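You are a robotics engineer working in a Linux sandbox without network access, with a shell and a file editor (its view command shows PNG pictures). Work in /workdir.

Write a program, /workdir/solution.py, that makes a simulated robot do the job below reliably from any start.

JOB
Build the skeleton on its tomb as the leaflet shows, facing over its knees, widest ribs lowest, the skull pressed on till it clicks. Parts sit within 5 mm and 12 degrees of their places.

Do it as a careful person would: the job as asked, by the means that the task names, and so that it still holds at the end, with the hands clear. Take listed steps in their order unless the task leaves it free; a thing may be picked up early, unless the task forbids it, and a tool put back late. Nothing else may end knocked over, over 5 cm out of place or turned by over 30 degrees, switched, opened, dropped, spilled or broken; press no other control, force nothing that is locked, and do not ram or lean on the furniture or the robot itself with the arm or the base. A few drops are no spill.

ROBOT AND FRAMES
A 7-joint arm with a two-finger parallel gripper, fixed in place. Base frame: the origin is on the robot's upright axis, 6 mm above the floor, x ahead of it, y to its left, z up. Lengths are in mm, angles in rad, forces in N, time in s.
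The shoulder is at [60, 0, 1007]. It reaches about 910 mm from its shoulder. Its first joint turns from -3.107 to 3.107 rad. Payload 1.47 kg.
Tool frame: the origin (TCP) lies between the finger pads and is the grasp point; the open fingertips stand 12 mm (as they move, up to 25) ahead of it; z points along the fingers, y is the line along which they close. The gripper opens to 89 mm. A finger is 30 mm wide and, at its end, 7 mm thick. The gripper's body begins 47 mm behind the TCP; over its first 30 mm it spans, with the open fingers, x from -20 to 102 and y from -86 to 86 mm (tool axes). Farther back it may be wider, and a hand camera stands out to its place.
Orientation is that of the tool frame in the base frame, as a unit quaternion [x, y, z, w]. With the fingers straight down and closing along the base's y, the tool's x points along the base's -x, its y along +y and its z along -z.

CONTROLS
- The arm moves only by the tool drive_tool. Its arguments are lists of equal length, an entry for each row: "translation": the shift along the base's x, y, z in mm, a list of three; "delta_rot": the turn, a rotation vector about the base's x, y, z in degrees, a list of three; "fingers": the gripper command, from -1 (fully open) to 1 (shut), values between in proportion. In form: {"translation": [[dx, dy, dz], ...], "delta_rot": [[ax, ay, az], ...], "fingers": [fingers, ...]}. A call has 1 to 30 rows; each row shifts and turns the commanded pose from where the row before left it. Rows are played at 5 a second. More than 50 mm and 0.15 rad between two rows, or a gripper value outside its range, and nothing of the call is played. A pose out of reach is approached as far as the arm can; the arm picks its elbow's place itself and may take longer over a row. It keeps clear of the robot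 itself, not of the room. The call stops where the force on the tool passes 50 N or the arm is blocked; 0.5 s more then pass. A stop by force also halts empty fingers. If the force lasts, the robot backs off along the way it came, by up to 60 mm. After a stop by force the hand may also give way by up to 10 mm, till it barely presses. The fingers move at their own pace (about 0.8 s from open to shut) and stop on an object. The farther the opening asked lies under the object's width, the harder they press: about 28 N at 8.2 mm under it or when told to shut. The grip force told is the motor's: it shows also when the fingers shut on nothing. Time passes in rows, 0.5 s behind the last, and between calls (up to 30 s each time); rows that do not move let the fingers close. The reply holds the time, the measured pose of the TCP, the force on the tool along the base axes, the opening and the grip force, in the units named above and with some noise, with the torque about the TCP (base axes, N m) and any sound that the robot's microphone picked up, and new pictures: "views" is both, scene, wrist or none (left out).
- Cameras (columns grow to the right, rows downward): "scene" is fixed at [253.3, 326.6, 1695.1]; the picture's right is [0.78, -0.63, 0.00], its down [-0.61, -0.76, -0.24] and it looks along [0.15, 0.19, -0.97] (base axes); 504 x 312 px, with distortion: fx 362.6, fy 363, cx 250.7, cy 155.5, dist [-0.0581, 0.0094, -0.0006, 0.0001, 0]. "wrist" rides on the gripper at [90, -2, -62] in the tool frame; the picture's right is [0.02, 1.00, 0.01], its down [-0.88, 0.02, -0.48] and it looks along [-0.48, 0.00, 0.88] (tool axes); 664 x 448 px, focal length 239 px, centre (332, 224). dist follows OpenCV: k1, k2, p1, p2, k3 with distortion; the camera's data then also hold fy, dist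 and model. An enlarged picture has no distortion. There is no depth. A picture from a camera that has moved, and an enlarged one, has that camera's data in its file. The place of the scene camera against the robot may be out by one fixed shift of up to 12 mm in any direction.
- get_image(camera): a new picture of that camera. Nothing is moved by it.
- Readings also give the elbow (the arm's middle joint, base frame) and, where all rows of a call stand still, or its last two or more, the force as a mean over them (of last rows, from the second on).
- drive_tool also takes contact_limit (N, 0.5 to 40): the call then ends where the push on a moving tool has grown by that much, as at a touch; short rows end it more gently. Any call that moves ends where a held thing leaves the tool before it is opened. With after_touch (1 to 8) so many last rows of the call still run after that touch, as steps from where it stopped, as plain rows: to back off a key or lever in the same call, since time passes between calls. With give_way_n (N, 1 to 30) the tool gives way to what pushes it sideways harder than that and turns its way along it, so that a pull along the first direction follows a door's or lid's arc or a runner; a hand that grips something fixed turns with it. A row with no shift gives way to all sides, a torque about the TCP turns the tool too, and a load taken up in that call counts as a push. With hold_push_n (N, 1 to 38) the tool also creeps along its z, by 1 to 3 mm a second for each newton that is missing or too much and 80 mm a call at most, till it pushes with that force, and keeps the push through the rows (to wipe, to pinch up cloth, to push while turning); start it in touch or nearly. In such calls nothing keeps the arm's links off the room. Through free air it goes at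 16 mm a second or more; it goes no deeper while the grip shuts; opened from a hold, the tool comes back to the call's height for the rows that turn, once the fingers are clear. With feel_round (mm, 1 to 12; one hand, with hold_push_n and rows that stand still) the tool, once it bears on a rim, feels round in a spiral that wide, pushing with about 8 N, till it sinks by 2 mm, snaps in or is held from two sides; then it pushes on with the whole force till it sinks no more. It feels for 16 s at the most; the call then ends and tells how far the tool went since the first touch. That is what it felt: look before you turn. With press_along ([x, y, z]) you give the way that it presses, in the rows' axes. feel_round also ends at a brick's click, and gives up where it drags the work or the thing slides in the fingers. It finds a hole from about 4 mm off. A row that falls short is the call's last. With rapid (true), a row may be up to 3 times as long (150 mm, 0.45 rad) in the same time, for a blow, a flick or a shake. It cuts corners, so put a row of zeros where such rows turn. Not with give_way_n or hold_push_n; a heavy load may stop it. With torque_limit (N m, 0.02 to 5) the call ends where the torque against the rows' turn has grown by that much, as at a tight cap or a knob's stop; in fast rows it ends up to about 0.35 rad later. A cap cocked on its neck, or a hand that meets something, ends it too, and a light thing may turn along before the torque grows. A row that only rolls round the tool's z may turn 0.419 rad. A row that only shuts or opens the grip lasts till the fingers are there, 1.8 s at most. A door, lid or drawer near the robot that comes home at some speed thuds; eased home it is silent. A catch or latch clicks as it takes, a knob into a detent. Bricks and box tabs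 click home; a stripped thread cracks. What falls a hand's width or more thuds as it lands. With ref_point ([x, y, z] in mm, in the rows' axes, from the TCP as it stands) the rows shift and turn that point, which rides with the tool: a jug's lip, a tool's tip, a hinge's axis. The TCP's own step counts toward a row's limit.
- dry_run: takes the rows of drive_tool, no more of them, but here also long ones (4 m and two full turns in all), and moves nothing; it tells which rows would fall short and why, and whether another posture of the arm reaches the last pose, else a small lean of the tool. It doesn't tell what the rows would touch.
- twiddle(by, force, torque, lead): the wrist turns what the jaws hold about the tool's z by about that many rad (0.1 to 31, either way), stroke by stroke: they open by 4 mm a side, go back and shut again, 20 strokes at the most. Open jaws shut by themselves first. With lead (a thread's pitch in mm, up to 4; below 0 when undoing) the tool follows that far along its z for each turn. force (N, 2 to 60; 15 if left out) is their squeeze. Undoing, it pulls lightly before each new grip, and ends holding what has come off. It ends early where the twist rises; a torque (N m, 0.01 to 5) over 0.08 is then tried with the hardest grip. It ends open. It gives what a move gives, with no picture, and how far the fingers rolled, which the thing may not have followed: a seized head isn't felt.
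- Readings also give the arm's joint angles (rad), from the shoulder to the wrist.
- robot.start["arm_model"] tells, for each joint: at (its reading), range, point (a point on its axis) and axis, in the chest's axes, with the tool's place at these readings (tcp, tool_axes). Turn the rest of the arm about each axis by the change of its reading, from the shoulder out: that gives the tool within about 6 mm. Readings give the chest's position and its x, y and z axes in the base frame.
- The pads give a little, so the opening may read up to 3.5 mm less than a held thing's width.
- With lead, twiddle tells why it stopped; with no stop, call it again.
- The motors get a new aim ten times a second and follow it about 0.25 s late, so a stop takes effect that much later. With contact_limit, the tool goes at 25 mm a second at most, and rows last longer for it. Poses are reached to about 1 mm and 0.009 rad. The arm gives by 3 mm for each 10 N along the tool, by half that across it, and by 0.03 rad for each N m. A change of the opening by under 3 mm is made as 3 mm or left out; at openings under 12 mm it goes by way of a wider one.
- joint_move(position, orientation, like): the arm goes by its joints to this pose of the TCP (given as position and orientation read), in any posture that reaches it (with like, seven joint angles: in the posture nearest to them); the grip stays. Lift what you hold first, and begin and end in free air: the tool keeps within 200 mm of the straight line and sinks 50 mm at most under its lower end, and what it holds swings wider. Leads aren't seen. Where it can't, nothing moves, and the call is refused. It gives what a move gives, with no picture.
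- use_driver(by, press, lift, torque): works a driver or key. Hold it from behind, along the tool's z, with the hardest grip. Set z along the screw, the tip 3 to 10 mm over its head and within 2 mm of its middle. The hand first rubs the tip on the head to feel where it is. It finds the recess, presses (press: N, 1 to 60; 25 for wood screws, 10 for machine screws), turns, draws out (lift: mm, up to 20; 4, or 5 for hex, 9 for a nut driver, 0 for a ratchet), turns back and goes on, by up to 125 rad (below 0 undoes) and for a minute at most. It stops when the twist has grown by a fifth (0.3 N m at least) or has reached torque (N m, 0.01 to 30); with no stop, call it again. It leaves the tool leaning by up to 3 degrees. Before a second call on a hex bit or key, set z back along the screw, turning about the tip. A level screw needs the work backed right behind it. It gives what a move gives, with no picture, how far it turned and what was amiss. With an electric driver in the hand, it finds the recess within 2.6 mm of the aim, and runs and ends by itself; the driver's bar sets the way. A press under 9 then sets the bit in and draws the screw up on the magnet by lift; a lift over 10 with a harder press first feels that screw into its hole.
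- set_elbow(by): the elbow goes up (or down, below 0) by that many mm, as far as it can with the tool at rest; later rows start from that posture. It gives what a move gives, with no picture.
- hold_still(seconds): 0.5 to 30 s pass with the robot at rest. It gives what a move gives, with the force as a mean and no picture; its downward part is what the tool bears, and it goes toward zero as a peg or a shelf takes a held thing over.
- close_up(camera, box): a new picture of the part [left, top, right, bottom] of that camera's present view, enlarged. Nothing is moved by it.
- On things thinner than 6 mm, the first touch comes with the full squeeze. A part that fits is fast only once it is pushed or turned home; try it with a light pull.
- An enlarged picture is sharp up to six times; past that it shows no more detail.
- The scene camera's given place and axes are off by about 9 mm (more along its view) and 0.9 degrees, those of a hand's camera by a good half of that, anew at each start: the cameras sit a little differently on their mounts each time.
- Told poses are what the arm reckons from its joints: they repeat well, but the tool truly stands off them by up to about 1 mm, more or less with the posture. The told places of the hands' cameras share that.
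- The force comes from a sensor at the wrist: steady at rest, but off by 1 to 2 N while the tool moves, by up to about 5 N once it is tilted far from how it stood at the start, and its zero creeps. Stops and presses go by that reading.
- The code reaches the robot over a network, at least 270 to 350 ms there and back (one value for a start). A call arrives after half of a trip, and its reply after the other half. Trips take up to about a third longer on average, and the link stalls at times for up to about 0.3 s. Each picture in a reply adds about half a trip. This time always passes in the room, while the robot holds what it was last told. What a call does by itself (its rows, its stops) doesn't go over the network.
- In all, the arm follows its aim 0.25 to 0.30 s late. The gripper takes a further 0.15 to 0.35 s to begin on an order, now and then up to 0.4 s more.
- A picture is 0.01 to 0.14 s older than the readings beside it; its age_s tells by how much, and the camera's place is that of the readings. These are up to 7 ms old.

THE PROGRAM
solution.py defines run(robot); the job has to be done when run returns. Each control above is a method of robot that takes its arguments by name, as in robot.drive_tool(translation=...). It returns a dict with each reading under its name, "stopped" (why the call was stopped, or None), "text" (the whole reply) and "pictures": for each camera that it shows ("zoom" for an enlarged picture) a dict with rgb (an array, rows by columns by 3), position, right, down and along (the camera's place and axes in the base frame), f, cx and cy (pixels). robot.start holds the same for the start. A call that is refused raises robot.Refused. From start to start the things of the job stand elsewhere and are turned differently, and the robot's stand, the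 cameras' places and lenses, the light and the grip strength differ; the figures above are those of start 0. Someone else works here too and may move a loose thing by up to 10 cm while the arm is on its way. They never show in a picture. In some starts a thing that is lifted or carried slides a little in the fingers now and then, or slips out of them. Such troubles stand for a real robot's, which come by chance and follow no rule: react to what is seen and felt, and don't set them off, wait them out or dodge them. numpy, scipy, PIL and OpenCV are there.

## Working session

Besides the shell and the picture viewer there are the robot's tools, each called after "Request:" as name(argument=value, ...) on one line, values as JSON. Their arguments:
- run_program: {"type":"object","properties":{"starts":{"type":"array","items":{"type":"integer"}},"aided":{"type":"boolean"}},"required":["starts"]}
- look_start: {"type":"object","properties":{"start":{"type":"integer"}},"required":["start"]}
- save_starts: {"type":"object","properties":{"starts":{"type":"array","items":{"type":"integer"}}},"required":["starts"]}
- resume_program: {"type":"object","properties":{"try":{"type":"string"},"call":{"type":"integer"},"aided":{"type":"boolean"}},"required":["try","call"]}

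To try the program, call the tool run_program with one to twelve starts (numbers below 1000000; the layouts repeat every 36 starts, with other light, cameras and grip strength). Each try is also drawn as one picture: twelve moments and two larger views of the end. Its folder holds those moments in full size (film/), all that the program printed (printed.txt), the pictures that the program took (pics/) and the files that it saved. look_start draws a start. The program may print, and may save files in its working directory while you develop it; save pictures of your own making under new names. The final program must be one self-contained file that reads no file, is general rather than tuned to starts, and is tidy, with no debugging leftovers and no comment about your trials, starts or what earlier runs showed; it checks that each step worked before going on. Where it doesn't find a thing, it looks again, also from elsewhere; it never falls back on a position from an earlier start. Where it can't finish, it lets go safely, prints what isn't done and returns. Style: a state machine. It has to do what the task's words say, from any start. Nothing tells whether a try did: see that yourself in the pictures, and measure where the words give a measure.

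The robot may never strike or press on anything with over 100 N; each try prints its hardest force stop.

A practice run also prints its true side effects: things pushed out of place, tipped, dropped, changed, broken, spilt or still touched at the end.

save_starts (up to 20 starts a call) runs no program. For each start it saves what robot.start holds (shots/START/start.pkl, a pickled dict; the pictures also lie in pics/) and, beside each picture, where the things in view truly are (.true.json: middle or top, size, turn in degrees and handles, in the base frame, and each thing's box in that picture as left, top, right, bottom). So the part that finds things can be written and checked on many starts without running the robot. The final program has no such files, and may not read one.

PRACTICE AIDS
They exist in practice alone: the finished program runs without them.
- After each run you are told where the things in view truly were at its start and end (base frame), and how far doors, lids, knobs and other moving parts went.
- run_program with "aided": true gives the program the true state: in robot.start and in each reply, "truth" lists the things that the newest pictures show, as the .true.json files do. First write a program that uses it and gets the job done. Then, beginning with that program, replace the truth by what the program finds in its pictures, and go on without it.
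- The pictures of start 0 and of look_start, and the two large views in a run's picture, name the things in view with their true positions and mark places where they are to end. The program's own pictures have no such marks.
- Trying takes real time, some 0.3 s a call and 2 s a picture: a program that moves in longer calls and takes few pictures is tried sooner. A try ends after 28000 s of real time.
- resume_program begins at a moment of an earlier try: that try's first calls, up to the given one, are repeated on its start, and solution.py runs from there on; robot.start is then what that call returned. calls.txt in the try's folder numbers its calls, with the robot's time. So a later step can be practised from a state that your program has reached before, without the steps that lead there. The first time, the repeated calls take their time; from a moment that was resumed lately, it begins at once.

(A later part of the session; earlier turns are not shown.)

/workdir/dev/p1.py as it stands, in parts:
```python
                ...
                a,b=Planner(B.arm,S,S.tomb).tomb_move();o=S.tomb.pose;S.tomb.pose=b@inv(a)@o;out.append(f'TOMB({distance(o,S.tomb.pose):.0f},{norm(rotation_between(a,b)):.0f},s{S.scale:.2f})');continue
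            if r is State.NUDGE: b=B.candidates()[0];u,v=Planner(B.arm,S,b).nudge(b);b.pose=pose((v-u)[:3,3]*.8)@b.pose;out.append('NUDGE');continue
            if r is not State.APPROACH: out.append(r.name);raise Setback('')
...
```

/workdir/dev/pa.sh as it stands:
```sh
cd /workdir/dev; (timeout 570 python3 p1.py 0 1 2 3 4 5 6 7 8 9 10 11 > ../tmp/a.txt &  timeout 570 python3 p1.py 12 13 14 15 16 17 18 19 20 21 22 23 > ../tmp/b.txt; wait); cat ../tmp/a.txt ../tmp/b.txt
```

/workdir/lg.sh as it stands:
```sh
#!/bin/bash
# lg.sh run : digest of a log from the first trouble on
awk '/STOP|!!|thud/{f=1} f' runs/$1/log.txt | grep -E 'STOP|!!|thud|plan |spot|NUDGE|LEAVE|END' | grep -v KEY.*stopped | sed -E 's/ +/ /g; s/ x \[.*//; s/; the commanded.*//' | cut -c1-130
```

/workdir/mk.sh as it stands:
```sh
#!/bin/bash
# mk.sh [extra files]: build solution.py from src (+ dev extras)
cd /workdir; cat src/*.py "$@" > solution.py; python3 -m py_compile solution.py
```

```bash
cd /workdir && sed -i 's/b=B.candidates()\[0\];u,v=Planner(B.arm,S,b).nudge(b);/b,_,u,v,_=B.plan_nudge();/' dev/p1.py && ./mk.sh dev/dbg.py && cat dev/lib.py | head -30 && bash dev/pa.sh
```

```text
import glob,pickle,sys,json,time
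sys.path.insert(0,'/workdir');sys.path.insert(0,'/workdir/dev')
from mont import mont
import cal0
for _f in sorted(glob.glob('/workdir/src/*.py')): exec(compile(open(_f).read(),_f,'exec'))
np.set_printoptions(precision=2,suppress=True,linewidth=200)
def load_old(run):
    L=pickle.load(open(f'/workdir/runs/{run}/log.pkl','rb'))
    x=cal0.calibrate([l['pic'] for l in L if l['tag'] in('cal','mid')])[0]
    fix=pose(x[3:6],Rotation.from_rotvec(x[:3]/1000).as_matrix())
    told=lambda p:pose(p['position'],Rotation.from_matrix(np.array([p['right'],p['down'],p['along']]).T).as_matrix())
    M=np.mean([inv(pose(l['p'],l['R']))@told(l['pic']) for l in L if l['tag']=='cal'],0);M[:3,:3]=Rotation.from_matrix(M[:3,:3]).as_matrix()
    V=[]
    for l in L:
        w=l['pic']['rgb'].shape[1]>600;c=told(l['pic'])
        v=View(l['pic'],c@fix if w else c,c@inv(M) if w else pose(l['p'],l['R']),l.get('opening') or 88.8);v.tag=l['tag'];v.truth=l.get('truth');V.append(v)
    return V
def truth(s):
    T={}
    for c in('scene','wrist'):
        for t in json.load(open(f'/workdir/shots/{s}/pics/000_{c}.true.json'))['things']: T[(t['name'],tuple(t['centre']))]=t
    return list(T.values())
def draw(view,bodies,k=1,others=None,text='',crop=False):
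    im=cv2.resize(view.rgb[:,:,::-1],None,fx=k,fy=k,interpolation=cv2.INTER_CUBIC).copy();P=[]
    for b in bodies:
        s=outline(b,view,None if others is None else view.depths(others))
        if not len(s.pixels): continue
        o,t=find_edges(view,s,6);ok=(t*(np.abs(o)<(0.7+0.2*view.f/s.depth)[:,None])).max(1)
        for p,g in zip(s.pixels,ok): cv2.circle(im,tuple(np.round(((p+.5)*k-.5)*8).astype(int)),7,(0,200,0) if g>.5 else (0,0,255),-1,cv2.LINE_AA,3)
        P.append(s.pixels*k)
0 r619 5/6 5/6 40/7s 40/4 35/4 5/6 0/7 0/7 5/5 10/14 0/11 5/14 32s
1 r475 ASIDE:vert 5/7 5/6 40/9 35/6 35/6 15/4 5/7 0/8 5/6 10/14s 0/11 5/14 50s
2 r644 5/4/6s 5/3s 40/8 40/5 30/5 25/6 5/7 0/8 NUDGE 5/6 0/14 0/11 0/14 42s
3 r486 5/6 5/6 45/7s 40/5 30/5 10/6 5/6 5/6 0/7 0/14 0/11 0/14 33s
4 r632 5/7 5/6 35/9s 35/5 50/5/4s 20/5 5/7 5/7 0/7 0/14 20/11/6 5/14/5 97s
5 r576 5/6 5/6 40/8s 35/5 30/5 15/5 5/6 5/6 0/7 0/14 0/11 0/14 41s
6 r577 ASIDE:vert 0/5/4 0/5 5/6/12D 35/5 35/5 15/6 5/7 5/7 0/7 10/14 5/11 0/14 48s
7 r438 5/7 5/6 30/7 35/6 0/8/9D 45/5/6 5/7 5/7 5/6 10/14s 0/11 0/14 41s
8 r541 TOMB(28,0,s0.96) 5/6/4 5/6 35/10/4s 35/4 25/5 5/6 0/7 0/7 0/6 0/14s 0/11 0/14s 39s
9 r452 5/5 5/5 40/9 35/4 20/5 5/6 0/7 5/6 0/6 0/14 0/14 5/14 50s
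10 r537 TOMB(46,27,s1.08) 5/7 5/7 40/9/5 40/6 35/6 15/5 5/7 20/5 0/7 5/14 0/8s 0/14 48s
11 r554 5/7 5/6 40/8 40/5 30/6/4s 30/6 5/7 5/7 10/4s 10/11s 5/11 0/14 30s
12 r559 5/5 5/5 35/7 35/4 25/5 5/6 0/7 0/7 0/6 5/14 0/14 0/14 50s
13 r540 ASIDE:shou 5/5 5/5 35/9/4s 35/4 20/5 5/6 0/7 0/7 0/6 0/14 0/11s 0/14 40s
14 r522 5/7 0/5 35/8 40/5 40/5 15/6 5/7 5/7 5/6 0/14 0/8s 0/14 44s
15 r564 5/6 5/5 40/9 35/4 30/5 5/6 0/7 0/7 0/6 0/14 0/11 0/14 43s
16 r627 5/7 5/6 40/8 40/5 30/5 10/6 5/7 5/6 0/7 0/14 5/11 0/14 35s
17 r501 ASIDE:narr 5/7/4s 5/7s 40/9 35/5 35/5 30/6 0/8 0/8 0/7 0/14 5/11 0/14 40s
18 r507 ASIDE:wide 0/5 5/6 10/8/12D 40/5 35/5 15/6s 5/7 5/7 0/7 5/5 5/11 0/14 39s
19 r467 5/6 5/6 30/6s 35/5 30/5 15/5 15/5 5/6 5/5 0/14 0/11 5/14s 47s
20 r592 5/5 5/5 35/7s 35/4 20/5 5/6 5/6 0/7 0/6 0/14 0/14/10 56/5/13 65s
21 r526 TOMB(36,0,s1.02) 5/6/5 5/6 30/8 45/5 35/5 15/5 5/7 5/7 0/7 0/14s 0/8s 0/14 46s
22 r568 5/6 0/4 35/9 35/5 30/5 15/5 5/7 5/7 0/7 10/14s 0/11 0/14 31s
23 r472 5/5 5/5 35/7 35/4 30/5 5/6 0/7 0/7 0/6 15/14s 5/11 0/14 27s
```

Request:
run_program(starts=[36,40,43,47,38,48,49,50,51,52,53,54])

```text
start 36: the program ran to its end; ended at 1027 s after 520 calls; force stops 0; side effects: none; picture: runs/035_start36/film.png
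truly, at the start (base frame, mm): stone tomb middle [404.0, 500.0, 820.0], turned -55.0 degrees; pelvis middle [270.0, 467.0, 743.0], turned -118.0 degrees; vertebra middle [485.0, 615.0, 739.0], turned -90.0 degrees; vertebra middle [305.0, 521.0, 739.0], turned -53.0 degrees; wide rib ring middle [216.0, 669.0, 740.0], turned -150.0 degrees; middle rib ring middle [442.0, 313.0, 740.0], turned -125.0 degrees; narrow rib ring middle [564.0, 457.0, 740.0], turned 90.0 degrees; shoulder bone middle [506.0, 586.0, 740.0], turned 27.0 degrees; skeleton leg middle [248.0, 603.0, 777.0], turned -46.0 degrees; skeleton arm middle [315.0, 641.0, 826.0], turned -46.0 degrees; skeleton leg middle [280.0, 569.0, 777.0], turned -46.0 degrees; skeleton arm middle [345.0, 670.0, 826.0], turned -46.0 degrees; skull middle [337.0, 389.0, 756.0], turned 44.0 degrees; limb holder middle [317.0, 638.0, 767.0], turned -46.0 degrees
truly, at the end (base frame, mm): stone tomb middle [404.0, 500.0, 820.0], turned -55.0 degrees; pelvis middle [415.0, 508.0, 811.0], turned -55.0 degrees; vertebra middle [415.0, 508.0, 826.0], turned 125.0 degrees; vertebra middle [415.0, 508.0, 836.0], turned -57.0 degrees; wide rib ring middle [404.0, 500.0, 848.0], turned -55.0 degrees; middle rib ring middle [405.0, 501.0, 862.0], turned -55.0 degrees; narrow rib ring middle [407.0, 502.0, 875.0], turned -55.0 degrees; shoulder bone middle [416.0, 508.0, 888.0], turned -54.0 degrees; skeleton leg middle [356.0, 490.0, 777.0], turned -55.0 degrees; skeleton arm middle [447.0, 464.0, 919.0], turned -54.0 degrees; skeleton leg middle [379.0, 457.0, 777.0], turned -55.0 degrees; skeleton arm middle [384.0, 552.0, 919.0], turned 126.0 degrees; skull middle [413.0, 506.0, 918.0], turned -55.0 degrees; limb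 holder middle [317.0, 638.0, 767.0], turned -46.0 degrees; pumpkin knob middle [188.0, 754.0, 748.0], turned 111.0 degrees; battery candle middle [126.0, 826.0, 769.0], turned 120.0 degrees
CARRY: the bone has slipped out
All bones are on the tomb and the skull has clicked.

start 40: the program ran to its end; ended at 2274 s after 1174 calls; force stops 0; side effects: none; picture: runs/035_start40/film.png
truly, at the start (base frame, mm): stone tomb middle [538.0, 410.0, 825.0], turned -133.0 degrees; pelvis middle [430.0, 385.0, 742.0], turned 145.0 degrees; vertebra middle [668.0, 336.0, 737.0], turned -43.0 degrees; vertebra middle [440.0, 516.0, 737.0], turned -163.0 degrees; wide rib ring middle [384.0, 321.0, 739.0], turned 132.0 degrees; middle rib ring middle [439.0, 216.0, 739.0], turned -120.0 degrees; narrow rib ring middle [274.0, 495.0, 739.0], turned 106.0 degrees; shoulder bone middle [474.0, 295.0, 739.0], turned -49.0 degrees; skeleton leg middle [336.0, 574.0, 778.0], turned -52.0 degrees; skeleton arm middle [413.0, 607.0, 832.0], turned -52.0 degrees; skeleton leg middle [367.0, 534.0, 778.0], turned -52.0 degrees; skeleton arm middle [449.0, 636.0, 832.0], turned -52.0 degrees; skull middle [221.0, 596.0, 756.0], turned 143.0 degrees
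truly, at the end (base frame, mm): stone tomb middle [539.0, 410.0, 825.0], turned -133.0 degrees; pelvis middle [549.0, 400.0, 816.0], turned -134.0 degrees; vertebra middle [549.0, 399.0, 832.0], turned -44.0 degrees; wide rib ring middle [539.0, 410.0, 856.0], turned -134.0 degrees; middle rib ring middle [540.0, 409.0, 871.0], turned -134.0 degrees; narrow rib ring middle [540.0, 408.0, 885.0], turned -134.0 degrees; shoulder bone middle [549.0, 400.0, 900.0], turned -133.0 degrees; skeleton leg middle [488.0, 428.0, 779.0], turned -133.0 degrees; skeleton arm middle [589.0, 443.0, 933.0], turned 47.0 degrees; skeleton leg middle [518.0, 460.0, 779.0], turned -133.0 degrees; skeleton arm middle [509.0, 357.0, 933.0], turned -133.0 degrees; skull middle [547.0, 402.0, 932.0], turned -134.0 degrees; limb holder middle [415.0, 603.0, 768.0], turned -52.0 degrees; pumpkin knob middle [366.0, 735.0, 746.0], turned 98.0 degrees; skeleton leaflet middle [705.0, 638.0, 872.0], turned -41.0 degrees; battery candle middle [289.0, 827.0, 767.0], turned -175.0 degrees
CARRY: the bone has slipped out
GRIP: the fingers met something on their way to the vertebra
GRIP: the fingers met something on their way to the vertebra
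GRIP: the fingers met something on their way to the vertebra
GRIP: the fingers met something on their way to the vertebra
GRIP: the fingers met something on their way to the shoulder bone
GRIP: the fingers did not close on the skull
INSERT: the arm does not go home
LEAVE: the arm is no longer as it was
All bones are on the tomb and the skull has clicked.

start 43: the program ran to its end; ended at 1531 s after 792 calls; force stops 0; side effects: none; picture: runs/035_start43/film.png
truly, at the start (base frame, mm): stone tomb middle [264.0, 398.0, 836.0], turned 102.0 degrees; pelvis middle [424.0, 355.0, 751.0], turned 8.0 degrees; vertebra middle [233.0, 668.0, 746.0], turned -66.0 degrees; vertebra middle [496.0, 426.0, 746.0], turned 15.0 degrees; wide rib ring middle [265.0, 284.0, 748.0], turned -104.0 degrees; middle rib ring middle [80.0, 573.0, 748.0], turned 118.0 degrees; narrow rib ring middle [424.0, 222.0, 748.0], turned 93.0 degrees; shoulder bone middle [169.0, 337.0, 747.0], turned -28.0 degrees; skeleton leg middle [140.0, 515.0, 788.0], turned -43.0 degrees; skeleton arm middle [212.0, 561.0, 842.0], turned -43.0 degrees; skeleton leg middle [178.0, 480.0, 788.0], turned -43.0 degrees; skeleton arm middle [243.0, 596.0, 842.0], turned -43.0 degrees; skull middle [350.0, 567.0, 765.0], turned -12.0 degrees; limb holder middle [214.0, 558.0, 778.0], turned -43.0 degrees; skeleton leaflet middle [531.0, 634.0, 875.0], turned -39.0 degrees
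truly, at the end (base frame, mm): stone tomb middle [264.0, 398.0, 836.0], turned 103.0 degrees; pelvis middle [250.0, 395.0, 826.0], turned 102.0 degrees; vertebra middle [250.0, 395.0, 842.0], turned -167.0 degrees; wide rib ring middle [264.0, 398.0, 867.0], turned 103.0 degrees; middle rib ring middle [263.0, 398.0, 882.0], turned 103.0 degrees; narrow rib ring middle [261.0, 397.0, 897.0], turned 103.0 degrees; shoulder bone middle [249.0, 395.0, 911.0], turned -78.0 degrees; skeleton leg middle [308.0, 431.0, 788.0], turned 103.0 degrees; skeleton arm middle [263.0, 337.0, 946.0], turned -78.0 degrees; skeleton leg middle [318.0, 387.0, 788.0], turned 103.0 degrees; skeleton arm middle [237.0, 454.0, 946.0], turned 103.0 degrees; skull middle [253.0, 396.0, 944.0], turned 103.0 degrees; skeleton leaflet middle [531.0, 634.0, 875.0], turned -39.0 degrees; limb holder middle [215.0, 557.0, 778.0], turned -42.0 degrees
APPROACH: the wide rib ring is no longer as it was
CHOOSE: no wide rib ring is found
CARRY: the bone has slipped out
All bones are on the tomb and the skull has clicked.

start 47: the program ran to its end; ended at 1691 s after 1021 calls; force stops 0; side effects: none; picture: runs/035_start47/film.png
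truly, at the start (base frame, mm): stone tomb middle [434.0, 389.0, 833.0], turned -57.0 degrees; pelvis middle [168.0, 430.0, 750.0], turned 162.0 degrees; vertebra middle [249.0, 560.0, 745.0], turned -34.0 degrees; vertebra middle [407.0, 219.0, 745.0], turned -96.0 degrees; wide rib ring middle [321.0, 314.0, 747.0], turned -20.0 degrees; middle rib ring middle [465.0, 281.0, 747.0], turned -97.0 degrees; narrow rib ring middle [637.0, 329.0, 747.0], turned 57.0 degrees; shoulder bone middle [464.0, 523.0, 746.0], turned -144.0 degrees; skeleton leg middle [279.0, 490.0, 786.0], turned -48.0 degrees; skeleton arm middle [352.0, 528.0, 839.0], turned -48.0 degrees; skeleton leg middle [313.0, 453.0, 786.0], turned -48.0 degrees; skeleton arm middle [386.0, 559.0, 839.0], turned -48.0 degrees; skull middle [523.0, 302.0, 763.0], turned 157.0 degrees
truly, at the end (base frame, mm): stone tomb middle [434.0, 389.0, 833.0], turned -57.0 degrees; pelvis middle [447.0, 398.0, 823.0], turned -58.0 degrees; vertebra middle [447.0, 398.0, 839.0], turned -58.0 degrees; wide rib ring middle [321.0, 314.0, 747.0], turned -20.0 degrees; middle rib ring middle [465.0, 281.0, 747.0], turned -97.0 degrees; narrow rib ring middle [637.0, 329.0, 747.0], turned 57.0 degrees; shoulder bone middle [464.0, 523.0, 746.0], turned -144.0 degrees; skeleton leg middle [405.0, 345.0, 786.0], turned -57.0 degrees; skeleton arm middle [353.0, 528.0, 839.0], turned -47.0 degrees; skeleton leg middle [381.0, 382.0, 786.0], turned -57.0 degrees; skeleton arm middle [386.0, 559.0, 839.0], turned -47.0 degrees; skull middle [523.0, 302.0, 763.0], turned 157.0 degrees; limb holder middle [355.0, 525.0, 776.0], turned -47.0 degrees
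GRIP: the leg is no longer in the fingers
CARRY: the bone has slipped out
CHOOSE: no vertebra is found
CHOOSE: no vertebra is found
CHOOSE: no vertebra is found
CHOOSE: no vertebra is found
Not done: vertebra, wide rib ring, middle rib ring, narrow rib ring, shoulder bone, skull, arm, arm, the skull's click

start 38: the program ran to its end; ended at 1428 s after 814 calls; force stops 0; side effects: none; picture: runs/035_start38/film.png
truly, at the start (base frame, mm): stone tomb middle [643.0, 305.0, 822.0], turned 115.0 degrees; pelvis middle [322.0, 293.0, 740.0], turned -85.0 degrees; vertebra middle [378.0, 208.0, 736.0], turned -139.0 degrees; vertebra middle [484.0, 290.0, 736.0], turned 13.0 degrees; wide rib ring middle [481.0, 104.0, 737.0], turned -108.0 degrees; middle rib ring middle [553.0, 173.0, 737.0], turned 52.0 degrees; narrow rib ring middle [423.0, 180.0, 737.0], turned 141.0 degrees; shoulder bone middle [706.0, 233.0, 737.0], turned -156.0 degrees; skeleton leg middle [307.0, 410.0, 776.0], turned -31.0 degrees; skeleton arm middle [365.0, 468.0, 829.0], turned -31.0 degrees; skeleton leg middle [349.0, 385.0, 776.0], turned -31.0 degrees; skeleton arm middle [388.0, 507.0, 829.0], turned -31.0 degrees; skull middle [411.0, 334.0, 754.0], turned -155.0 degrees
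truly, at the end (base frame, mm): stone tomb middle [643.0, 305.0, 822.0], turned 115.0 degrees; pelvis middle [630.0, 299.0, 813.0], turned -65.0 degrees; vertebra middle [631.0, 299.0, 829.0], turned 25.0 degrees; vertebra middle [630.0, 299.0, 840.0], turned 25.0 degrees; wide rib ring middle [643.0, 305.0, 853.0], turned 115.0 degrees; middle rib ring middle [642.0, 305.0, 867.0], turned 115.0 degrees; narrow rib ring middle [641.0, 304.0, 882.0], turned 115.0 degrees; shoulder bone middle [630.0, 299.0, 896.0], turned -65.0 degrees; skeleton leg middle [697.0, 306.0, 776.0], turned 115.0 degrees; skeleton arm middle [606.0, 352.0, 929.0], turned 115.0 degrees; skeleton leg middle [678.0, 346.0, 776.0], turned 115.0 degrees; skeleton arm middle [655.0, 247.0, 929.0], turned -65.0 degrees; skull middle [633.0, 300.0, 927.0], turned 115.0 degrees
APPROACH: the narrow rib ring is no longer as it was
CARRY: the bone has slipped out
GRIP: the fingers met something on their way to the arm
All bones are on the tomb and the skull has clicked.

start 48: the program ran to its end; ended at 840 s after 421 calls; force stops 0; side effects: none; picture: runs/035_start48/film.png
truly, at the start (base frame, mm): stone tomb middle [413.0, 423.0, 833.0], turned 12.0 degrees; pelvis middle [137.0, 451.0, 759.0], turned 28.0 degrees; vertebra middle [379.0, 231.0, 755.0], turned -14.0 degrees; vertebra middle [358.0, 307.0, 755.0], turned -29.0 degrees; wide rib ring middle [533.0, 338.0, 756.0], turned 34.0 degrees; middle rib ring middle [571.0, 440.0, 756.0], turned -40.0 degrees; narrow rib ring middle [477.0, 245.0, 756.0], turned 77.0 degrees; shoulder bone middle [420.0, 142.0, 756.0], turned -122.0 degrees; skeleton leg middle [269.0, 576.0, 792.0], turned -51.0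 degrees; skeleton arm middle [336.0, 606.0, 839.0], turned -51.0 degrees; skeleton leg middle [297.0, 541.0, 792.0], turned -51.0 degrees; skeleton arm middle [369.0, 632.0, 839.0], turned -51.0 degrees; skull middle [264.0, 447.0, 771.0], turned -5.0 degrees
truly, at the end (base frame, mm): stone tomb middle [413.0, 423.0, 833.0], turned 12.0 degrees; pelvis middle [410.0, 435.0, 825.0], turned -168.0 degrees; vertebra middle [410.0, 436.0, 839.0], turned -167.0 degrees; vertebra middle [410.0, 436.0, 849.0], turned 102.0 degrees; wide rib ring middle [413.0, 423.0, 861.0], turned 12.0 degrees; middle rib ring middle [413.0, 424.0, 874.0], turned 12.0 degrees; narrow rib ring middle [413.0, 426.0, 887.0], turned 12.0 degrees; shoulder bone middle [410.0, 436.0, 900.0], turned -168.0 degrees; skeleton leg middle [403.0, 376.0, 792.0], turned 12.0 degrees; skeleton arm middle [461.0, 447.0, 930.0], turned 12.0 degrees; skeleton leg middle [441.0, 384.0, 792.0], turned 12.0 degrees; skeleton arm middle [359.0, 425.0, 930.0], turned -168.0 degrees; skull middle [411.0, 433.0, 929.0], turned 13.0 degrees; skeleton leaflet middle [616.0, 629.0, 882.0], turned -40.0 degrees
All bones are on the tomb and the skull has clicked.

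start 49: the program ran to its end; ended at 853 s after 442 calls; force stops 0; side effects: none; picture: runs/035_start49/film.png
truly, at the start (base frame, mm): stone tomb middle [318.0, 471.0, 828.0], turned 51.0 degrees; pelvis middle [431.0, 344.0, 754.0], turned -17.0 degrees; vertebra middle [443.0, 493.0, 749.0], turned 36.0 degrees; vertebra middle [123.0, 427.0, 749.0], turned -158.0 degrees; wide rib ring middle [251.0, 336.0, 751.0], turned 119.0 degrees; middle rib ring middle [484.0, 265.0, 751.0], turned 147.0 degrees; narrow rib ring middle [406.0, 256.0, 751.0], turned 141.0 degrees; shoulder bone middle [358.0, 380.0, 750.0], turned -87.0 degrees; skeleton leg middle [196.0, 559.0, 786.0], turned -30.0 degrees; skeleton arm middle [249.0, 612.0, 834.0], turned -30.0 degrees; skeleton leg middle [235.0, 536.0, 786.0], turned -30.0 degrees; skeleton arm middle [270.0, 648.0, 834.0], turned -30.0 degrees; skull middle [134.0, 670.0, 766.0], turned 100.0 degrees; limb holder middle [252.0, 610.0, 777.0], turned -30.0 degrees; skeleton leaflet middle [546.0, 657.0, 886.0], turned -52.0 degrees; pumpkin knob middle [227.0, 717.0, 758.0], turned 150.0 degrees
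truly, at the end (base frame, mm): stone tomb middle [317.0, 471.0, 828.0], turned 52.0 degrees; pelvis middle [308.0, 479.0, 820.0], turned -128.0 degrees; vertebra middle [307.0, 478.0, 834.0], turned 52.0 degrees; wide rib ring middle [317.0, 470.0, 856.0], turned 52.0 degrees; middle rib ring middle [317.0, 471.0, 869.0], turned 51.0 degrees; narrow rib ring middle [315.0, 472.0, 882.0], turned 52.0 degrees; shoulder bone middle [307.0, 479.0, 895.0], turned -128.0 degrees; skeleton leg middle [340.0, 427.0, 786.0], turned 52.0 degrees; skeleton arm middle [339.0, 520.0, 925.0], turned 52.0 degrees; skeleton leg middle [365.0, 458.0, 786.0], turned 52.0 degrees; skeleton arm middle [274.0, 437.0, 925.0], turned -128.0 degrees; skull middle [309.0, 477.0, 924.0], turned 52.0 degrees; skeleton leaflet middle [546.0, 657.0, 886.0], turned -52.0 degrees; limb holder middle [252.0, 610.0, 777.0], turned -30.0 degrees
All bones are on the tomb and the skull has clicked.

start 50: the program ran to its end; ended at 874 s after 434 calls; force stops 0; side effects: none; picture: runs/035_start50/film.png
truly, at the start (base frame, mm): stone tomb middle [359.0, 424.0, 833.0], turned -114.0 degrees; pelvis middle [437.0, 400.0, 749.0], turned -144.0 degrees; vertebra middle [531.0, 396.0, 744.0], turned -107.0 degrees; vertebra middle [381.0, 167.0, 744.0], turned 177.0 degrees; wide rib ring middle [212.0, 312.0, 745.0], turned -32.0 degrees; middle rib ring middle [557.0, 348.0, 745.0], turned -100.0 degrees; narrow rib ring middle [446.0, 244.0, 745.0], turned -102.0 degrees; shoulder bone middle [312.0, 220.0, 745.0], turned -68.0 degrees; skeleton leg middle [197.0, 603.0, 786.0], turned -48.0 degrees; skeleton arm middle [273.0, 641.0, 840.0], turned -48.0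 degrees; skeleton leg middle [231.0, 564.0, 786.0], turned -48.0 degrees; skeleton arm middle [308.0, 672.0, 840.0], turned -48.0 degrees; skull middle [178.0, 419.0, 763.0], turned -179.0 degrees; limb holder middle [276.0, 638.0, 775.0], turned -48.0 degrees; skeleton leaflet middle [521.0, 665.0, 868.0], turned -47.0 degrees
truly, at the end (base frame, mm): stone tomb middle [359.0, 424.0, 833.0], turned -114.0 degrees; pelvis middle [372.0, 418.0, 823.0], turned 67.0 degrees; vertebra middle [372.0, 418.0, 840.0], turned -114.0 degrees; vertebra middle [373.0, 418.0, 852.0], turned 67.0 degrees; wide rib ring middle [359.0, 424.0, 865.0], turned -114.0 degrees; middle rib ring middle [360.0, 424.0, 880.0], turned -114.0 degrees; narrow rib ring middle [362.0, 423.0, 895.0], turned -114.0 degrees; shoulder bone middle [373.0, 417.0, 909.0], turned 66.0 degrees; skeleton leg middle [304.0, 424.0, 786.0], turned -114.0 degrees; skeleton arm middle [348.0, 363.0, 944.0], turned -114.0 degrees; skeleton leg middle [322.0, 465.0, 786.0], turned -114.0 degrees; skeleton arm middle [396.0, 473.0, 944.0], turned 66.0 degrees; skull middle [370.0, 419.0, 942.0], turned -114.0 degrees; limb holder middle [275.0, 638.0, 775.0], turned -48.0 degrees; pumpkin knob middle [212.0, 735.0, 753.0], turned 172.0 degrees; skeleton leaflet middle [521.0, 665.0, 868.0], turned -47.0 degrees
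All bones are on the tomb and the skull has clicked.

start 51: the program ran to its end; ended at 1861 s after 968 calls; force stops 0; side effects: none; picture: runs/035_start51/film.png
truly, at the start (base frame, mm): stone tomb middle [137.0, 566.0, 820.0], turned -133.0 degrees; pelvis middle [360.0, 273.0, 744.0], turned 37.0 degrees; vertebra middle [141.0, 339.0, 739.0], turned -131.0 degrees; vertebra middle [272.0, 269.0, 739.0], turned 124.0 degrees; wide rib ring middle [514.0, 228.0, 741.0], turned -54.0 degrees; middle rib ring middle [436.0, 153.0, 741.0], turned 167.0 degrees; narrow rib ring middle [320.0, 360.0, 741.0], turned 142.0 degrees; shoulder bone middle [432.0, 236.0, 740.0], turned 162.0 degrees; skeleton leg middle [211.0, 475.0, 777.0], turned -42.0 degrees; skeleton arm middle [275.0, 516.0, 826.0], turned -42.0 degrees; skeleton leg middle [245.0, 444.0, 777.0], turned -42.0 degrees; skeleton arm middle [303.0, 547.0, 826.0], turned -42.0 degrees; skull middle [229.0, 346.0, 756.0], turned 112.0 degrees; limb holder middle [277.0, 513.0, 768.0], turned -42.0 degrees; pumpkin knob middle [220.0, 626.0, 748.0], turned 121.0 degrees; battery candle middle [124.0, 765.0, 768.0], turned 87.0 degrees
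truly, at the end (base frame, mm): stone tomb middle [137.0, 566.0, 820.0], turned -133.0 degrees; pelvis middle [147.0, 557.0, 811.0], turned 47.0 degrees; vertebra middle [147.0, 557.0, 836.0], turned -43.0 degrees; vertebra middle [147.0, 557.0, 826.0], turned -44.0 degrees; wide rib ring middle [137.0, 566.0, 848.0], turned -133.0 degrees; middle rib ring middle [138.0, 565.0, 861.0], turned -133.0 degrees; narrow rib ring middle [139.0, 564.0, 875.0], turned -133.0 degrees; shoulder bone middle [147.0, 557.0, 888.0], turned -132.0 degrees; skeleton leg middle [117.0, 612.0, 777.0], turned -133.0 degrees; skeleton arm middle [111.0, 517.0, 919.0], turned -132.0 degrees; skeleton leg middle [90.0, 582.0, 777.0], turned -133.0 degrees; skeleton arm middle [183.0, 596.0, 919.0], turned 47.0 degrees; skull middle [145.0, 559.0, 918.0], turned -135.0 degrees; limb holder middle [276.0, 512.0, 768.0], turned -43.0 degrees; skeleton leaflet middle [505.0, 576.0, 863.0], turned -37.0 degrees; pumpkin knob middle [220.0, 626.0, 748.0], turned 121.0 degrees
INSERT: the leg is no longer in the fingers
CARRY: the bone has slipped out
CARRY: the bone has slipped out
CARRY: the bone has slipped out
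CARRY: the bone has slipped out
All bones are on the tomb and the skull has clicked.

start 52: the program ran to its end; ended at 910 s after 449 calls; force stops 0; side effects: none; picture: runs/035_start52/film.png
truly, at the start (base frame, mm): stone tomb middle [518.0, 412.0, 833.0], turned -5.0 degrees; pelvis middle [604.0, 319.0, 751.0], turned 93.0 degrees; vertebra middle [400.0, 245.0, 746.0], turned 3.0 degrees; vertebra middle [530.0, 293.0, 746.0], turned 71.0 degrees; wide rib ring middle [376.0, 658.0, 748.0], turned 2.0 degrees; middle rib ring middle [218.0, 511.0, 748.0], turned -160.0 degrees; narrow rib ring middle [456.0, 321.0, 748.0], turned -59.0 degrees; shoulder bone middle [477.0, 253.0, 748.0], turned 80.0 degrees; skeleton leg middle [296.0, 486.0, 787.0], turned -46.0 degrees; skeleton arm middle [368.0, 527.0, 840.0], turned -46.0 degrees; skeleton leg middle [330.0, 450.0, 787.0], turned -46.0 degrees; skeleton arm middle [401.0, 558.0, 840.0], turned -46.0 degrees; skull middle [194.0, 622.0, 765.0], turned -110.0 degrees; limb holder middle [370.0, 523.0, 777.0], turned -46.0 degrees; pumpkin knob middle [252.0, 708.0, 755.0], turned 91.0 degrees; battery candle middle [206.0, 793.0, 776.0], turned 92.0 degrees
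truly, at the end (base frame, mm): stone tomb middle [518.0, 412.0, 833.0], turned -5.0 degrees; pelvis middle [520.0, 426.0, 824.0], turned -5.0 degrees; vertebra middle [520.0, 426.0, 851.0], turned 176.0 degrees; vertebra middle [520.0, 426.0, 840.0], turned -4.0 degrees; wide rib ring middle [518.0, 412.0, 864.0], turned -4.0 degrees; middle rib ring middle [518.0, 413.0, 878.0], turned -5.0 degrees; narrow rib ring middle [519.0, 414.0, 893.0], turned -5.0 degrees; shoulder bone middle [519.0, 427.0, 907.0], turned -5.0 degrees; skeleton leg middle [492.0, 365.0, 787.0], turned -5.0 degrees; skeleton arm middle [461.0, 432.0, 940.0], turned 175.0 degrees; skeleton leg middle [535.0, 361.0, 787.0], turned -5.0 degrees; skeleton arm middle [577.0, 421.0, 940.0], turned -5.0 degrees; skull middle [519.0, 423.0, 939.0], turned -4.0 degrees
All bones are on the tomb and the skull has clicked.

start 53: the program ran to its end; ended at 914 s after 451 calls; force stops 0; side effects: none; picture: runs/035_start53/film.png
truly, at the start (base frame, mm): stone tomb middle [388.0, 398.0, 844.0], turned 126.0 degrees; pelvis middle [302.0, 278.0, 760.0], turned -3.0 degrees; vertebra middle [491.0, 301.0, 755.0], turned -143.0 degrees; vertebra middle [381.0, 177.0, 755.0], turned 79.0 degrees; wide rib ring middle [661.0, 334.0, 757.0], turned 152.0 degrees; middle rib ring middle [433.0, 504.0, 757.0], turned 67.0 degrees; narrow rib ring middle [462.0, 437.0, 757.0], turned 65.0 degrees; shoulder bone middle [553.0, 341.0, 756.0], turned -53.0 degrees; skeleton leg middle [221.0, 520.0, 796.0], turned -51.0 degrees; skeleton arm middle [298.0, 554.0, 850.0], turned -51.0 degrees; skeleton leg middle [253.0, 480.0, 796.0], turned -51.0 degrees; skeleton arm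 middle [334.0, 584.0, 850.0], turned -51.0 degrees; skull middle [203.0, 360.0, 773.0], turned -121.0 degrees; limb holder middle [300.0, 551.0, 786.0], turned -51.0 degrees; pumpkin knob middle [241.0, 626.0, 764.0], turned 113.0 degrees; battery candle middle [182.0, 665.0, 787.0], turned 118.0 degrees
truly, at the end (base frame, mm): stone tomb middle [388.0, 398.0, 844.0], turned 126.0 degrees; pelvis middle [376.0, 389.0, 834.0], turned 126.0 degrees; vertebra middle [376.0, 390.0, 850.0], turned 35.0 degrees; vertebra middle [376.0, 389.0, 862.0], turned -55.0 degrees; wide rib ring middle [388.0, 398.0, 875.0], turned 125.0 degrees; middle rib ring middle [387.0, 397.0, 890.0], turned 125.0 degrees; narrow rib ring middle [386.0, 396.0, 905.0], turned 125.0 degrees; shoulder bone middle [376.0, 389.0, 919.0], turned -55.0 degrees; skeleton leg middle [442.0, 409.0, 797.0], turned 126.0 degrees; skeleton arm middle [342.0, 438.0, 953.0], turned 125.0 degrees; skeleton leg middle [416.0, 445.0, 797.0], turned 126.0 degrees; skeleton arm middle [410.0, 341.0, 953.0], turned -55.0 degrees; skull middle [379.0, 391.0, 952.0], turned 126.0 degrees
All bones are on the tomb and the skull has clicked.

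start 54: the program ran to its end; ended at 1531 s after 877 calls; force stops 0; side effects: bones vertebra on the floor; picture: runs/035_start54/film.png
truly, at the start (base frame, mm): stone tomb middle [381.0, 376.0, 836.0], turned -72.0 degrees; pelvis middle [402.0, 515.0, 752.0], turned 67.0 degrees; vertebra middle [462.0, 305.0, 747.0], turned -50.0 degrees; vertebra middle [160.0, 445.0, 747.0], turned -139.0 degrees; wide rib ring middle [266.0, 349.0, 749.0], turned -124.0 degrees; middle rib ring middle [600.0, 333.0, 749.0], turned -164.0 degrees; narrow rib ring middle [213.0, 442.0, 749.0], turned -118.0 degrees; shoulder bone middle [397.0, 195.0, 748.0], turned 45.0 degrees; skeleton leg middle [231.0, 536.0, 789.0], turned -36.0 degrees; skeleton arm middle [295.0, 589.0, 843.0], turned -36.0 degrees; skeleton leg middle [272.0, 506.0, 789.0], turned -36.0 degrees; skeleton arm middle [322.0, 627.0, 843.0], turned -36.0 degrees; skull middle [315.0, 284.0, 766.0], turned 49.0 degrees; limb holder middle [298.0, 586.0, 778.0], turned -36.0 degrees; pumpkin knob middle [188.0, 662.0, 756.0], turned 96.0 degrees
truly, at the end (base frame, mm): stone tomb middle [381.0, 376.0, 836.0], turned -72.0 degrees; pelvis middle [395.0, 381.0, 826.0], turned -74.0 degrees; vertebra middle [395.0, 381.0, 842.0], turned -162.0 degrees; wide rib ring middle [105.0, 544.0, 749.0], turned -123.0 degrees; middle rib ring middle [600.0, 333.0, 749.0], turned -164.0 degrees; narrow rib ring middle [213.0, 442.0, 749.0], turned -118.0 degrees; shoulder bone middle [397.0, 195.0, 748.0], turned 45.0 degrees; skeleton leg middle [326.0, 382.0, 789.0], turned -72.0 degrees; skeleton arm middle [295.0, 590.0, 843.0], turned -36.0 degrees; skeleton leg middle [340.0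, 340.0, 789.0], turned -72.0 degrees; skeleton arm middle [322.0, 627.0, 843.0], turned -36.0 degrees; skull middle [315.0, 284.0, 766.0], turned 49.0 degrees; limb holder middle [298.0, 587.0, 778.0], turned -36.0 degrees; pumpkin knob middle [188.0, 662.0, 756.0], turned 96.0 degrees; battery candle middle [155.0, 757.0, 777.0], turned 134.0 degrees; lantern roof middle [324.0, 790.0, 773.0], turned -51.0 degrees
CARRY: the bone has slipped out
CHOOSE: no vertebra is found
CHOOSE: no vertebra is found
CHOOSE: no vertebra is found
CHOOSE: no vertebra is found
Not done: vertebra, wide rib ring, middle rib ring, narrow rib ring, shoulder bone, skull, arm, arm, the skull's click
```

```bash
cd /workdir; for s in 47 54; do echo == $s; ./lg.sh 035_start$s | head -40; done
```

```text
== 47
 STOP stopped in row 5: the held thing left the tool
 !! Setback('the leg is no longer in the fingers')
 spot [310.9 454. 739.6] leg 0.91 [343.2 483.8 826.6] yaw -46 lean 18
 spot [250.9 554. 739.6] vertebra 0.85 [248.5 561. 739.7] yaw 56 lean 0
 plan leg w 11.8 mid [ 5. 0. 19.2] lean 8/10 sw 0.0/0.0 aside 15 to 1 cost 3.33
 plan leg w 11.9 mid [-5. 0. 18.3] lean 8/5 sw 0.0/0.0 aside 15 to 0 cost 1.31
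 plan pelvis w 21.4 mid [-5. 0. 16.5] lean 40/40 sw 0.0/0.0 aside 45 to 2 cost 1.93
 plan vertebra w 21.4 mid [-9. 0. 19.9] lean 40/40 sw 0.0/0.0 aside 23 to 3 cost 2.64
 plan vertebra w 21.0 mid [-9. 0. 19.4] lean 30/30 sw 0.0/0.7 aside 21 to 4 cost 3.69
 STOP stopped in row 7: the held thing left the tool
 !! Setback('the bone has slipped out')
 KEY c328 heard : thud
 spot [274.9 506. 739.6] vertebra 0.00 [284.9 514.9 739.6] yaw 60 lean 0
 spot [230.9 542. 739.6] vertebra 0.00 [228.9 519.9 739.6] yaw 65 lean 0
 spot [310.9 470. 739.6] vertebra 0.00 [341.9 455.9 739.6] yaw 25 lean 0
 spot [346.9 362. 739.6] vertebra 0.00 [326.8 328.6 740.2] yaw 70 lean 0
 spot [594.9 542. 739.6] vertebra 0.00 [598.9 533.9 739.6] yaw 25 lean 0
 spot [346.9 566. 812.4] vertebra 0.00 [343. 567.9 812.4] yaw 70 lean 0
 spot [418.9 554. 812.4] vertebra 0.00 [445. 552.9 812.4] yaw 70 lean 0
 spot [446.9 378. 812.4] vertebra 0.00 [431.8 361.2 812.4] yaw 41 lean 0
 spot [290.9 510. 812.4] vertebra 0.00 [290.1 514.7 812.4] yaw 9 lean 0
 spot [314.9 486. 812.4] vertebra 0.00 [291.8 516.4 812.4] yaw -6 lean 0
 !! Setback('no vertebra is found')
 spot [726.9 350. 739.6] vertebra 0.00 [733.9 331.9 739.6] yaw 30 lean 0
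 spot [110.9 810. 739.6] vertebra 0.00 [142.4 785.5 739.3] yaw 1 lean 0
 spot [670.9 294. 739.6] vertebra 0.00 [665. 255.9 739.6] yaw 70 lean 0
 spot [774.9 398. 739.6] vertebra 0.00 [770. 358.9 739.6] yaw 75 lean 0
 spot [134.9 714. 739.6] vertebra 0.00 [153.6 680. 739.5] yaw -7 lean 0
 spot [478.9 326. 812.4] vertebra 0.00 [475.8 334. 812.4] yaw -5 lean 0
 spot [398.9 350. 812.4] vertebra 0.00 [431.9 360.8 812.5] yaw -8 lean 0
 spot [426.9 302. 812.4] vertebra 0.00 [425.8 303.9 812.4] yaw 15 lean 0
 spot [294.9 510. 812.4] vertebra 0.00 [290. 515. 812.4] yaw 81 lean 0
 spot [314.9 486. 812.4] vertebra 0.00 [292.2 516.1 812.3] yaw -8 lean 0
 !! Setback('no vertebra is found')
 spot [470.9 618. 739.6] vertebra 0.00 [430.9 648.9 739.7] yaw 32 lean 0
 spot [254.9 526. 739.6] vertebra 0.00 [284.9 515.9 739.6] yaw 55 lean 0
 spot [514.9 610. 739.6] vertebra 0.00 [514.9 592.9 739.6] yaw 30 lean 0
 spot [694.9 482. 739.6] vertebra 0.00 [717.9 496.9 739.6] yaw 60 lean 0
 spot [298.9 482. 739.6] vertebra 0.00 [284.9 516.9 739.6] yaw 30 lean 0
 spot [290.9 510. 812.4] vertebra 0.00 [290.1 514.9 812.3] yaw 9 lean 0
== 54
 STOP stopped in row 10: the held thing left the tool
 KEY c193 heard : thud
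 !! Setback('the bone has slipped out')
 KEY c194 heard : thud, thud
 spot [672.4 300. 741.8] vertebra 0.00 [698.3 281.9 741.8] yaw 15 lean 0
 spot [572.4 220. 741.8] vertebra 0.00 [593.3 207.9 741.8] yaw -5 lean 0
 spot [304.4 332. 741.8] vertebra 0.00 [312.3 332.2 741.6] yaw 24 lean 0
 spot [712.4 332. 741.8] vertebra 0.00 [734.4 294.9 741.8] yaw 40 lean 0
 spot [612.4 252. 741.8] vertebra 0.00 [620.4 218.9 741.8] yaw 60 lean 0
 spot [380.4 388. 815.5] vertebra 0.00 [356.7 393.7 815.5] yaw 102 lean 0
 spot [376.4 616. 815.5] vertebra 0.00 [413.3 646.9 815.5] yaw 20 lean 0
 spot [392.4 360. 815.5] vertebra 0.00 [371.9 347. 815.5] yaw 79 lean 0
 spot [340.4 344. 815.5] vertebra 0.00 [317.5 334.4 815.5] yaw 54 lean 0
 plan vertebra w 21.7 mid [-9. 0. 19.7] lean 40/40 sw 0.0/0.0 aside 23 to 3 cost 2.61
 !! Setback('no vertebra is found')
 spot [-75.6 636. 741.8] vertebra 0.00 [-92.6 600.9 741.8] yaw 75 lean 0
 spot [112.4 816. 741.8] vertebra 0.00 [147.4 805.9 741.8] yaw 25 lean 0
 spot [756.4 364. 741.8] vertebra 0.00 [759.4 326.9 741.8] yaw 45 lean 0
 spot [404.4 672. 741.8] vertebra 0.00 [372.4 703.3 741.8] yaw 21 lean 0
 spot [636.4 420. 741.8] vertebra 0.00 [639.1 414.4 741.8] yaw -4 lean 0
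 spot [380.4 396. 815.5] vertebra 0.00 [357.3 393.8 815.3] yaw 98 lean 0
 spot [336.4 324. 815.5] vertebra 0.00 [305.9 321.4 815.6] yaw 25 lean 0
 spot [344.4 388. 815.5] vertebra 0.00 [356.5 393.1 815.5] yaw 11 lean 0
 spot [388.4 364. 815.5] vertebra 0.00 [370.7 349.9 815.6] yaw 22 lean 0
 !! Setback('no vertebra is found')
 spot [568.4 340. 741.8] vertebra 0.00 [604.6 320. 742. ] yaw 16 lean 0
 spot [288.4 380. 741.8] vertebra 0.00 [295.4 372.9 741.8] yaw 30 lean 0
 spot [600.4 456. 741.8] vertebra 0.00 [613.4 439.9 741.8] yaw 75 lean 0
 spot [652.4 288. 741.8] vertebra 0.00 [619.3 326.9 741.8] yaw 10 lean 0
 spot [156.4 756. 741.8] vertebra 0.00 [155.3 747.5 741.7] yaw 68 lean 0
 spot [332.4 648. 815.5] vertebra 0.00 [307. 642.9 815.2] yaw 36 lean 0
 spot [376.4 388. 815.5] vertebra 0.00 [356.6 394.4 815.4] yaw 6 lean 0
 spot [368.4 620. 815.5] vertebra 0.00 [329.4 623.9 815.5] yaw 65 lean 0
 !! Setback('no vertebra is found')
 spot [-43.6 596. 741.8] vertebra 0.00 [-63.6 557.9 741.8] yaw 45 lean 0
 spot [-91.6 748. 741.8] vertebra 0.00 [-123.7 760.9 741.8] yaw -5 lean 0
 spot [ 96.4 540. 741.8] vertebra 0.00 [117.2 536.9 741.9] yaw 57 lean 0
 spot [532.4 540. 741.8] vertebra 0.00 [532.2 530.5 741.9] yaw 92 lean 0
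 spot [156.4 752. 741.8] vertebra 0.00 [152. 749.4 741.9] yaw 19 lean 0
 spot [340.4 312. 815.5] vertebra 0.00 [370.5 349.3 815.5] yaw 20 lean 0
```

View /workdir/runs/035_start47/film.png

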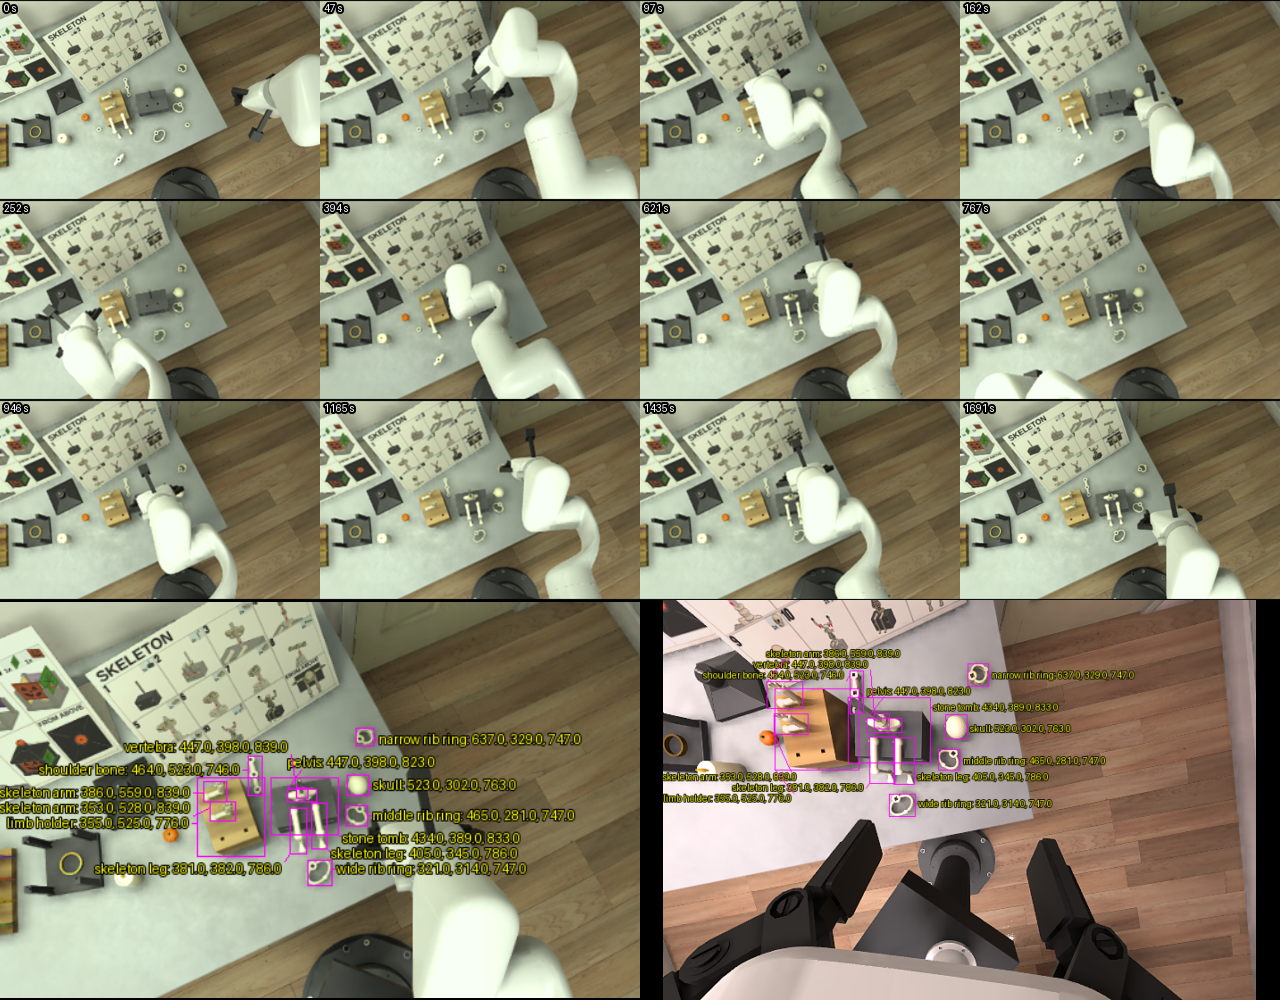

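```bash
cd /workdir && grep -n -B14 -A8 'stopped in row 7' runs/035_start47/log.txt | cut -c1-220; grep -n -B10 -A8 'stopped in row 10' runs/035_start54/log.txt | cut -c1-220; sed -n 322,330p runs/035_start47/calls.txt | cut -c1-400;  sed -n 188,196p runs/035_start54/calls.txt | cut -c1-400; ls runs/035_start47 | grep -v '^f[0-9]' ; ls runs/035_start47/film
```

```text
206-   drive True err [0.2 0.5 1.5] F [-1.1 -2.   2.6] op 21.7
207-[569s c311] RELEASE step 3
208-   drive True err [-0.5  1.5  0.2] F [-0.7 -0.3  0.4] op 28.3
209-   fit#67 release vertebra 0.83 d [-0.1  1.   0.4] r [1.7 2.1 2.5] 
210-[575s c314] CHOOSE step 4
211-   cpu 6.6
212-   plan vertebra w 21.0 mid [-9.   0.  19.4] lean 30/30 sw 0.0/0.7 aside 21 to 4 cost 3.69 x [-0.8  0.2  0.5]
213-[575s c314] APPROACH step 4
214-     travel [382. 431. 943.] -> [434. 209. 818.] lean 30 (0.0,) want [ 0.34  0.38  0.    2.    0.35  1.2  -2.64] got [ 0.28  0.38  0.07  2.    0.33  1.19 -2.63] c317
215-   fit#68 measure_loose vertebra 0.95 d [-0.1 -0.1  0.1] r [ 0.   0.  -0.3] 
216-[592s c318] GRIP step 4
217-   drive True err [-1.   0.5 -0.5] F [ 1.   0.2 -0. ] op 31.5
218-   drive True err [-0.9  0.4 -0.4] F [1.  0.2 0.1] op 21.7
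219-[600s c321] CARRY step 4
220:   STOP stopped in row 7: the held thing left the tool; the commanded pose is now the measured one
221:   KEY c327 stopped in row 7 : the held thing left the tool; the commanded pose is now the measured one
222-   drive False err [-0.1 -0.2 -0.5] F [-0.2 -0.2 -0.4] op 0.0
223-     travel [408. 218. 790.] -> [426. 391. 968.] lean 30 (0.7,) want [ 0.18 -0.04  0.7   2.24 -0.5   0.54  0.96] got [ 0.36  0.09  0.35  2.47 -0.73  0.59  0.18] c327
224-  !! Setback('the bone has slipped out')
225-[611s c327] RECOVER step 4
226-   KEY c328 heard : thud
227-   drive True err [ 0.1 -0.1  0. ] F [-0.1 -0.1 -0.4] op 0.0
228-   drive True err [ 0.1 -0.1  0. ] F [-0.1 -0.1 -0.4] op 30.1
229-[617s c330] SURVEY step 4
132-[338s c183] CHOOSE step 3
133-   cpu 12.5
134-   plan vertebra w 21.7 mid [-9.   0.  19.7] lean 40/40 sw 0.0/0.0 aside 23 to 3 cost 2.61 x [0.  0.8 0.6]
135-[338s c183] APPROACH step 3
136-     travel [389. 400. 972.] -> [488. 275. 814.] lean 40 (0.0,) want [ 0.32  0.53  0.    1.84  0.7   1.17 -2.37] got [ 0.27  0.54  0.05  1.84  0.68  1.16 -2.36] c186
137-   fit#39 measure_loose vertebra 0.97 d [ 0.3 -0.7  0.1] r [0. 0. 0.] 
138-[362s c187] GRIP step 3
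139-   drive True err [ 0.4 -0.  -0.2] F [-0.5 -0.4 -0.1] op 32.7
140-   drive True err [ 0.3 -0.1 -0.1] F [-0.4 -0.4  0.1] op 21.9
141-[370s c190] CARRY step 3
142:   STOP stopped in row 10: the held thing left the tool; the commanded pose is now the measured one
143-   KEY c193 heard : thud
144:   KEY c193 stopped in row 10 : the held thing left the tool; the commanded pose is now the measured one
145-   drive False err [ 36.7 -30.5   0.4] F [-0.5  0.3  0.1] op 0.0
146-     travel [467. 301. 792.] -> [404. 353. 972.] lean 40 (0.0,) want [ 0.55 -0.03  0.    2.19  0.84  0.98 -1.82] got [ 0.32  0.03  0.12  2.12  0.81  1.05 -1.87] c193
147-  !! Setback('the bone has slipped out')
148-[377s c193] RECOVER step 3
149-   KEY c194 heard : thud, thud
150-   drive True err [0.3 0.  0. ] F [-0.6  0.3 -0. ] op 0.0
151-   drive True err [0.3 0.  0. ] F [-0.6  0.2 -0.1] op 30.0
152-[384s c196] SURVEY step 3
322 601.5 s drive_tool
323 603.9 s drive_tool
324 605.3 s joint_move
325 607.5 s drive_tool
326 608.8 s joint_move
327 610.9 s drive_tool
328 612.6 s drive_tool
329 615.0 s drive_tool
330 617.2 s drive_tool
188 365.9 s drive_tool
189 368.4 s drive_tool
190 370.1 s drive_tool
191 371.8 s drive_tool
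192 373.7 s drive_tool
193 376.6 s drive_tool
194 378.3 s drive_tool
195 381.0 s drive_tool
196 383.5 s drive_tool
calls.txt
film
film.png
log.txt
pics
printed.txt
round1.pkl
round2.pkl
round3.pkl
round4.pkl
round5.pkl
round6.pkl
s0112.pkl
s0215.pkl
s0238.pkl
s0263.pkl
s0290.pkl
s0314.pkl
s0501.pkl
s0676.pkl
s0850.pkl
s1018.pkl
solution.py
00_0s.png
01_47s.png
02_97s.png
03_162s.png
04_252s.png
05_394s.png
06_621s.png
07_767s.png
08_946s.png
09_1165s.png
10_1435s.png
11_1691s.png
```

```bash
cd /workdir && python3 - <<'E'
import pickle,cv2,numpy as np
d=pickle.load(open('runs/035_start47/round2.pkl','rb'))
ims=[cv2.imdecode(v['jpg'],1)[:,:,::-1] for v in d['views']]
ims=[im[:330] for im in ims]
while len(ims)%2: ims.append(ims[0]*0)
cv2.imwrite('tmp/m.png',np.vstack([np.hstack(ims[i:i+2]) for i in range(0,len(ims),2)]))
E
```

```text
(no output)
```

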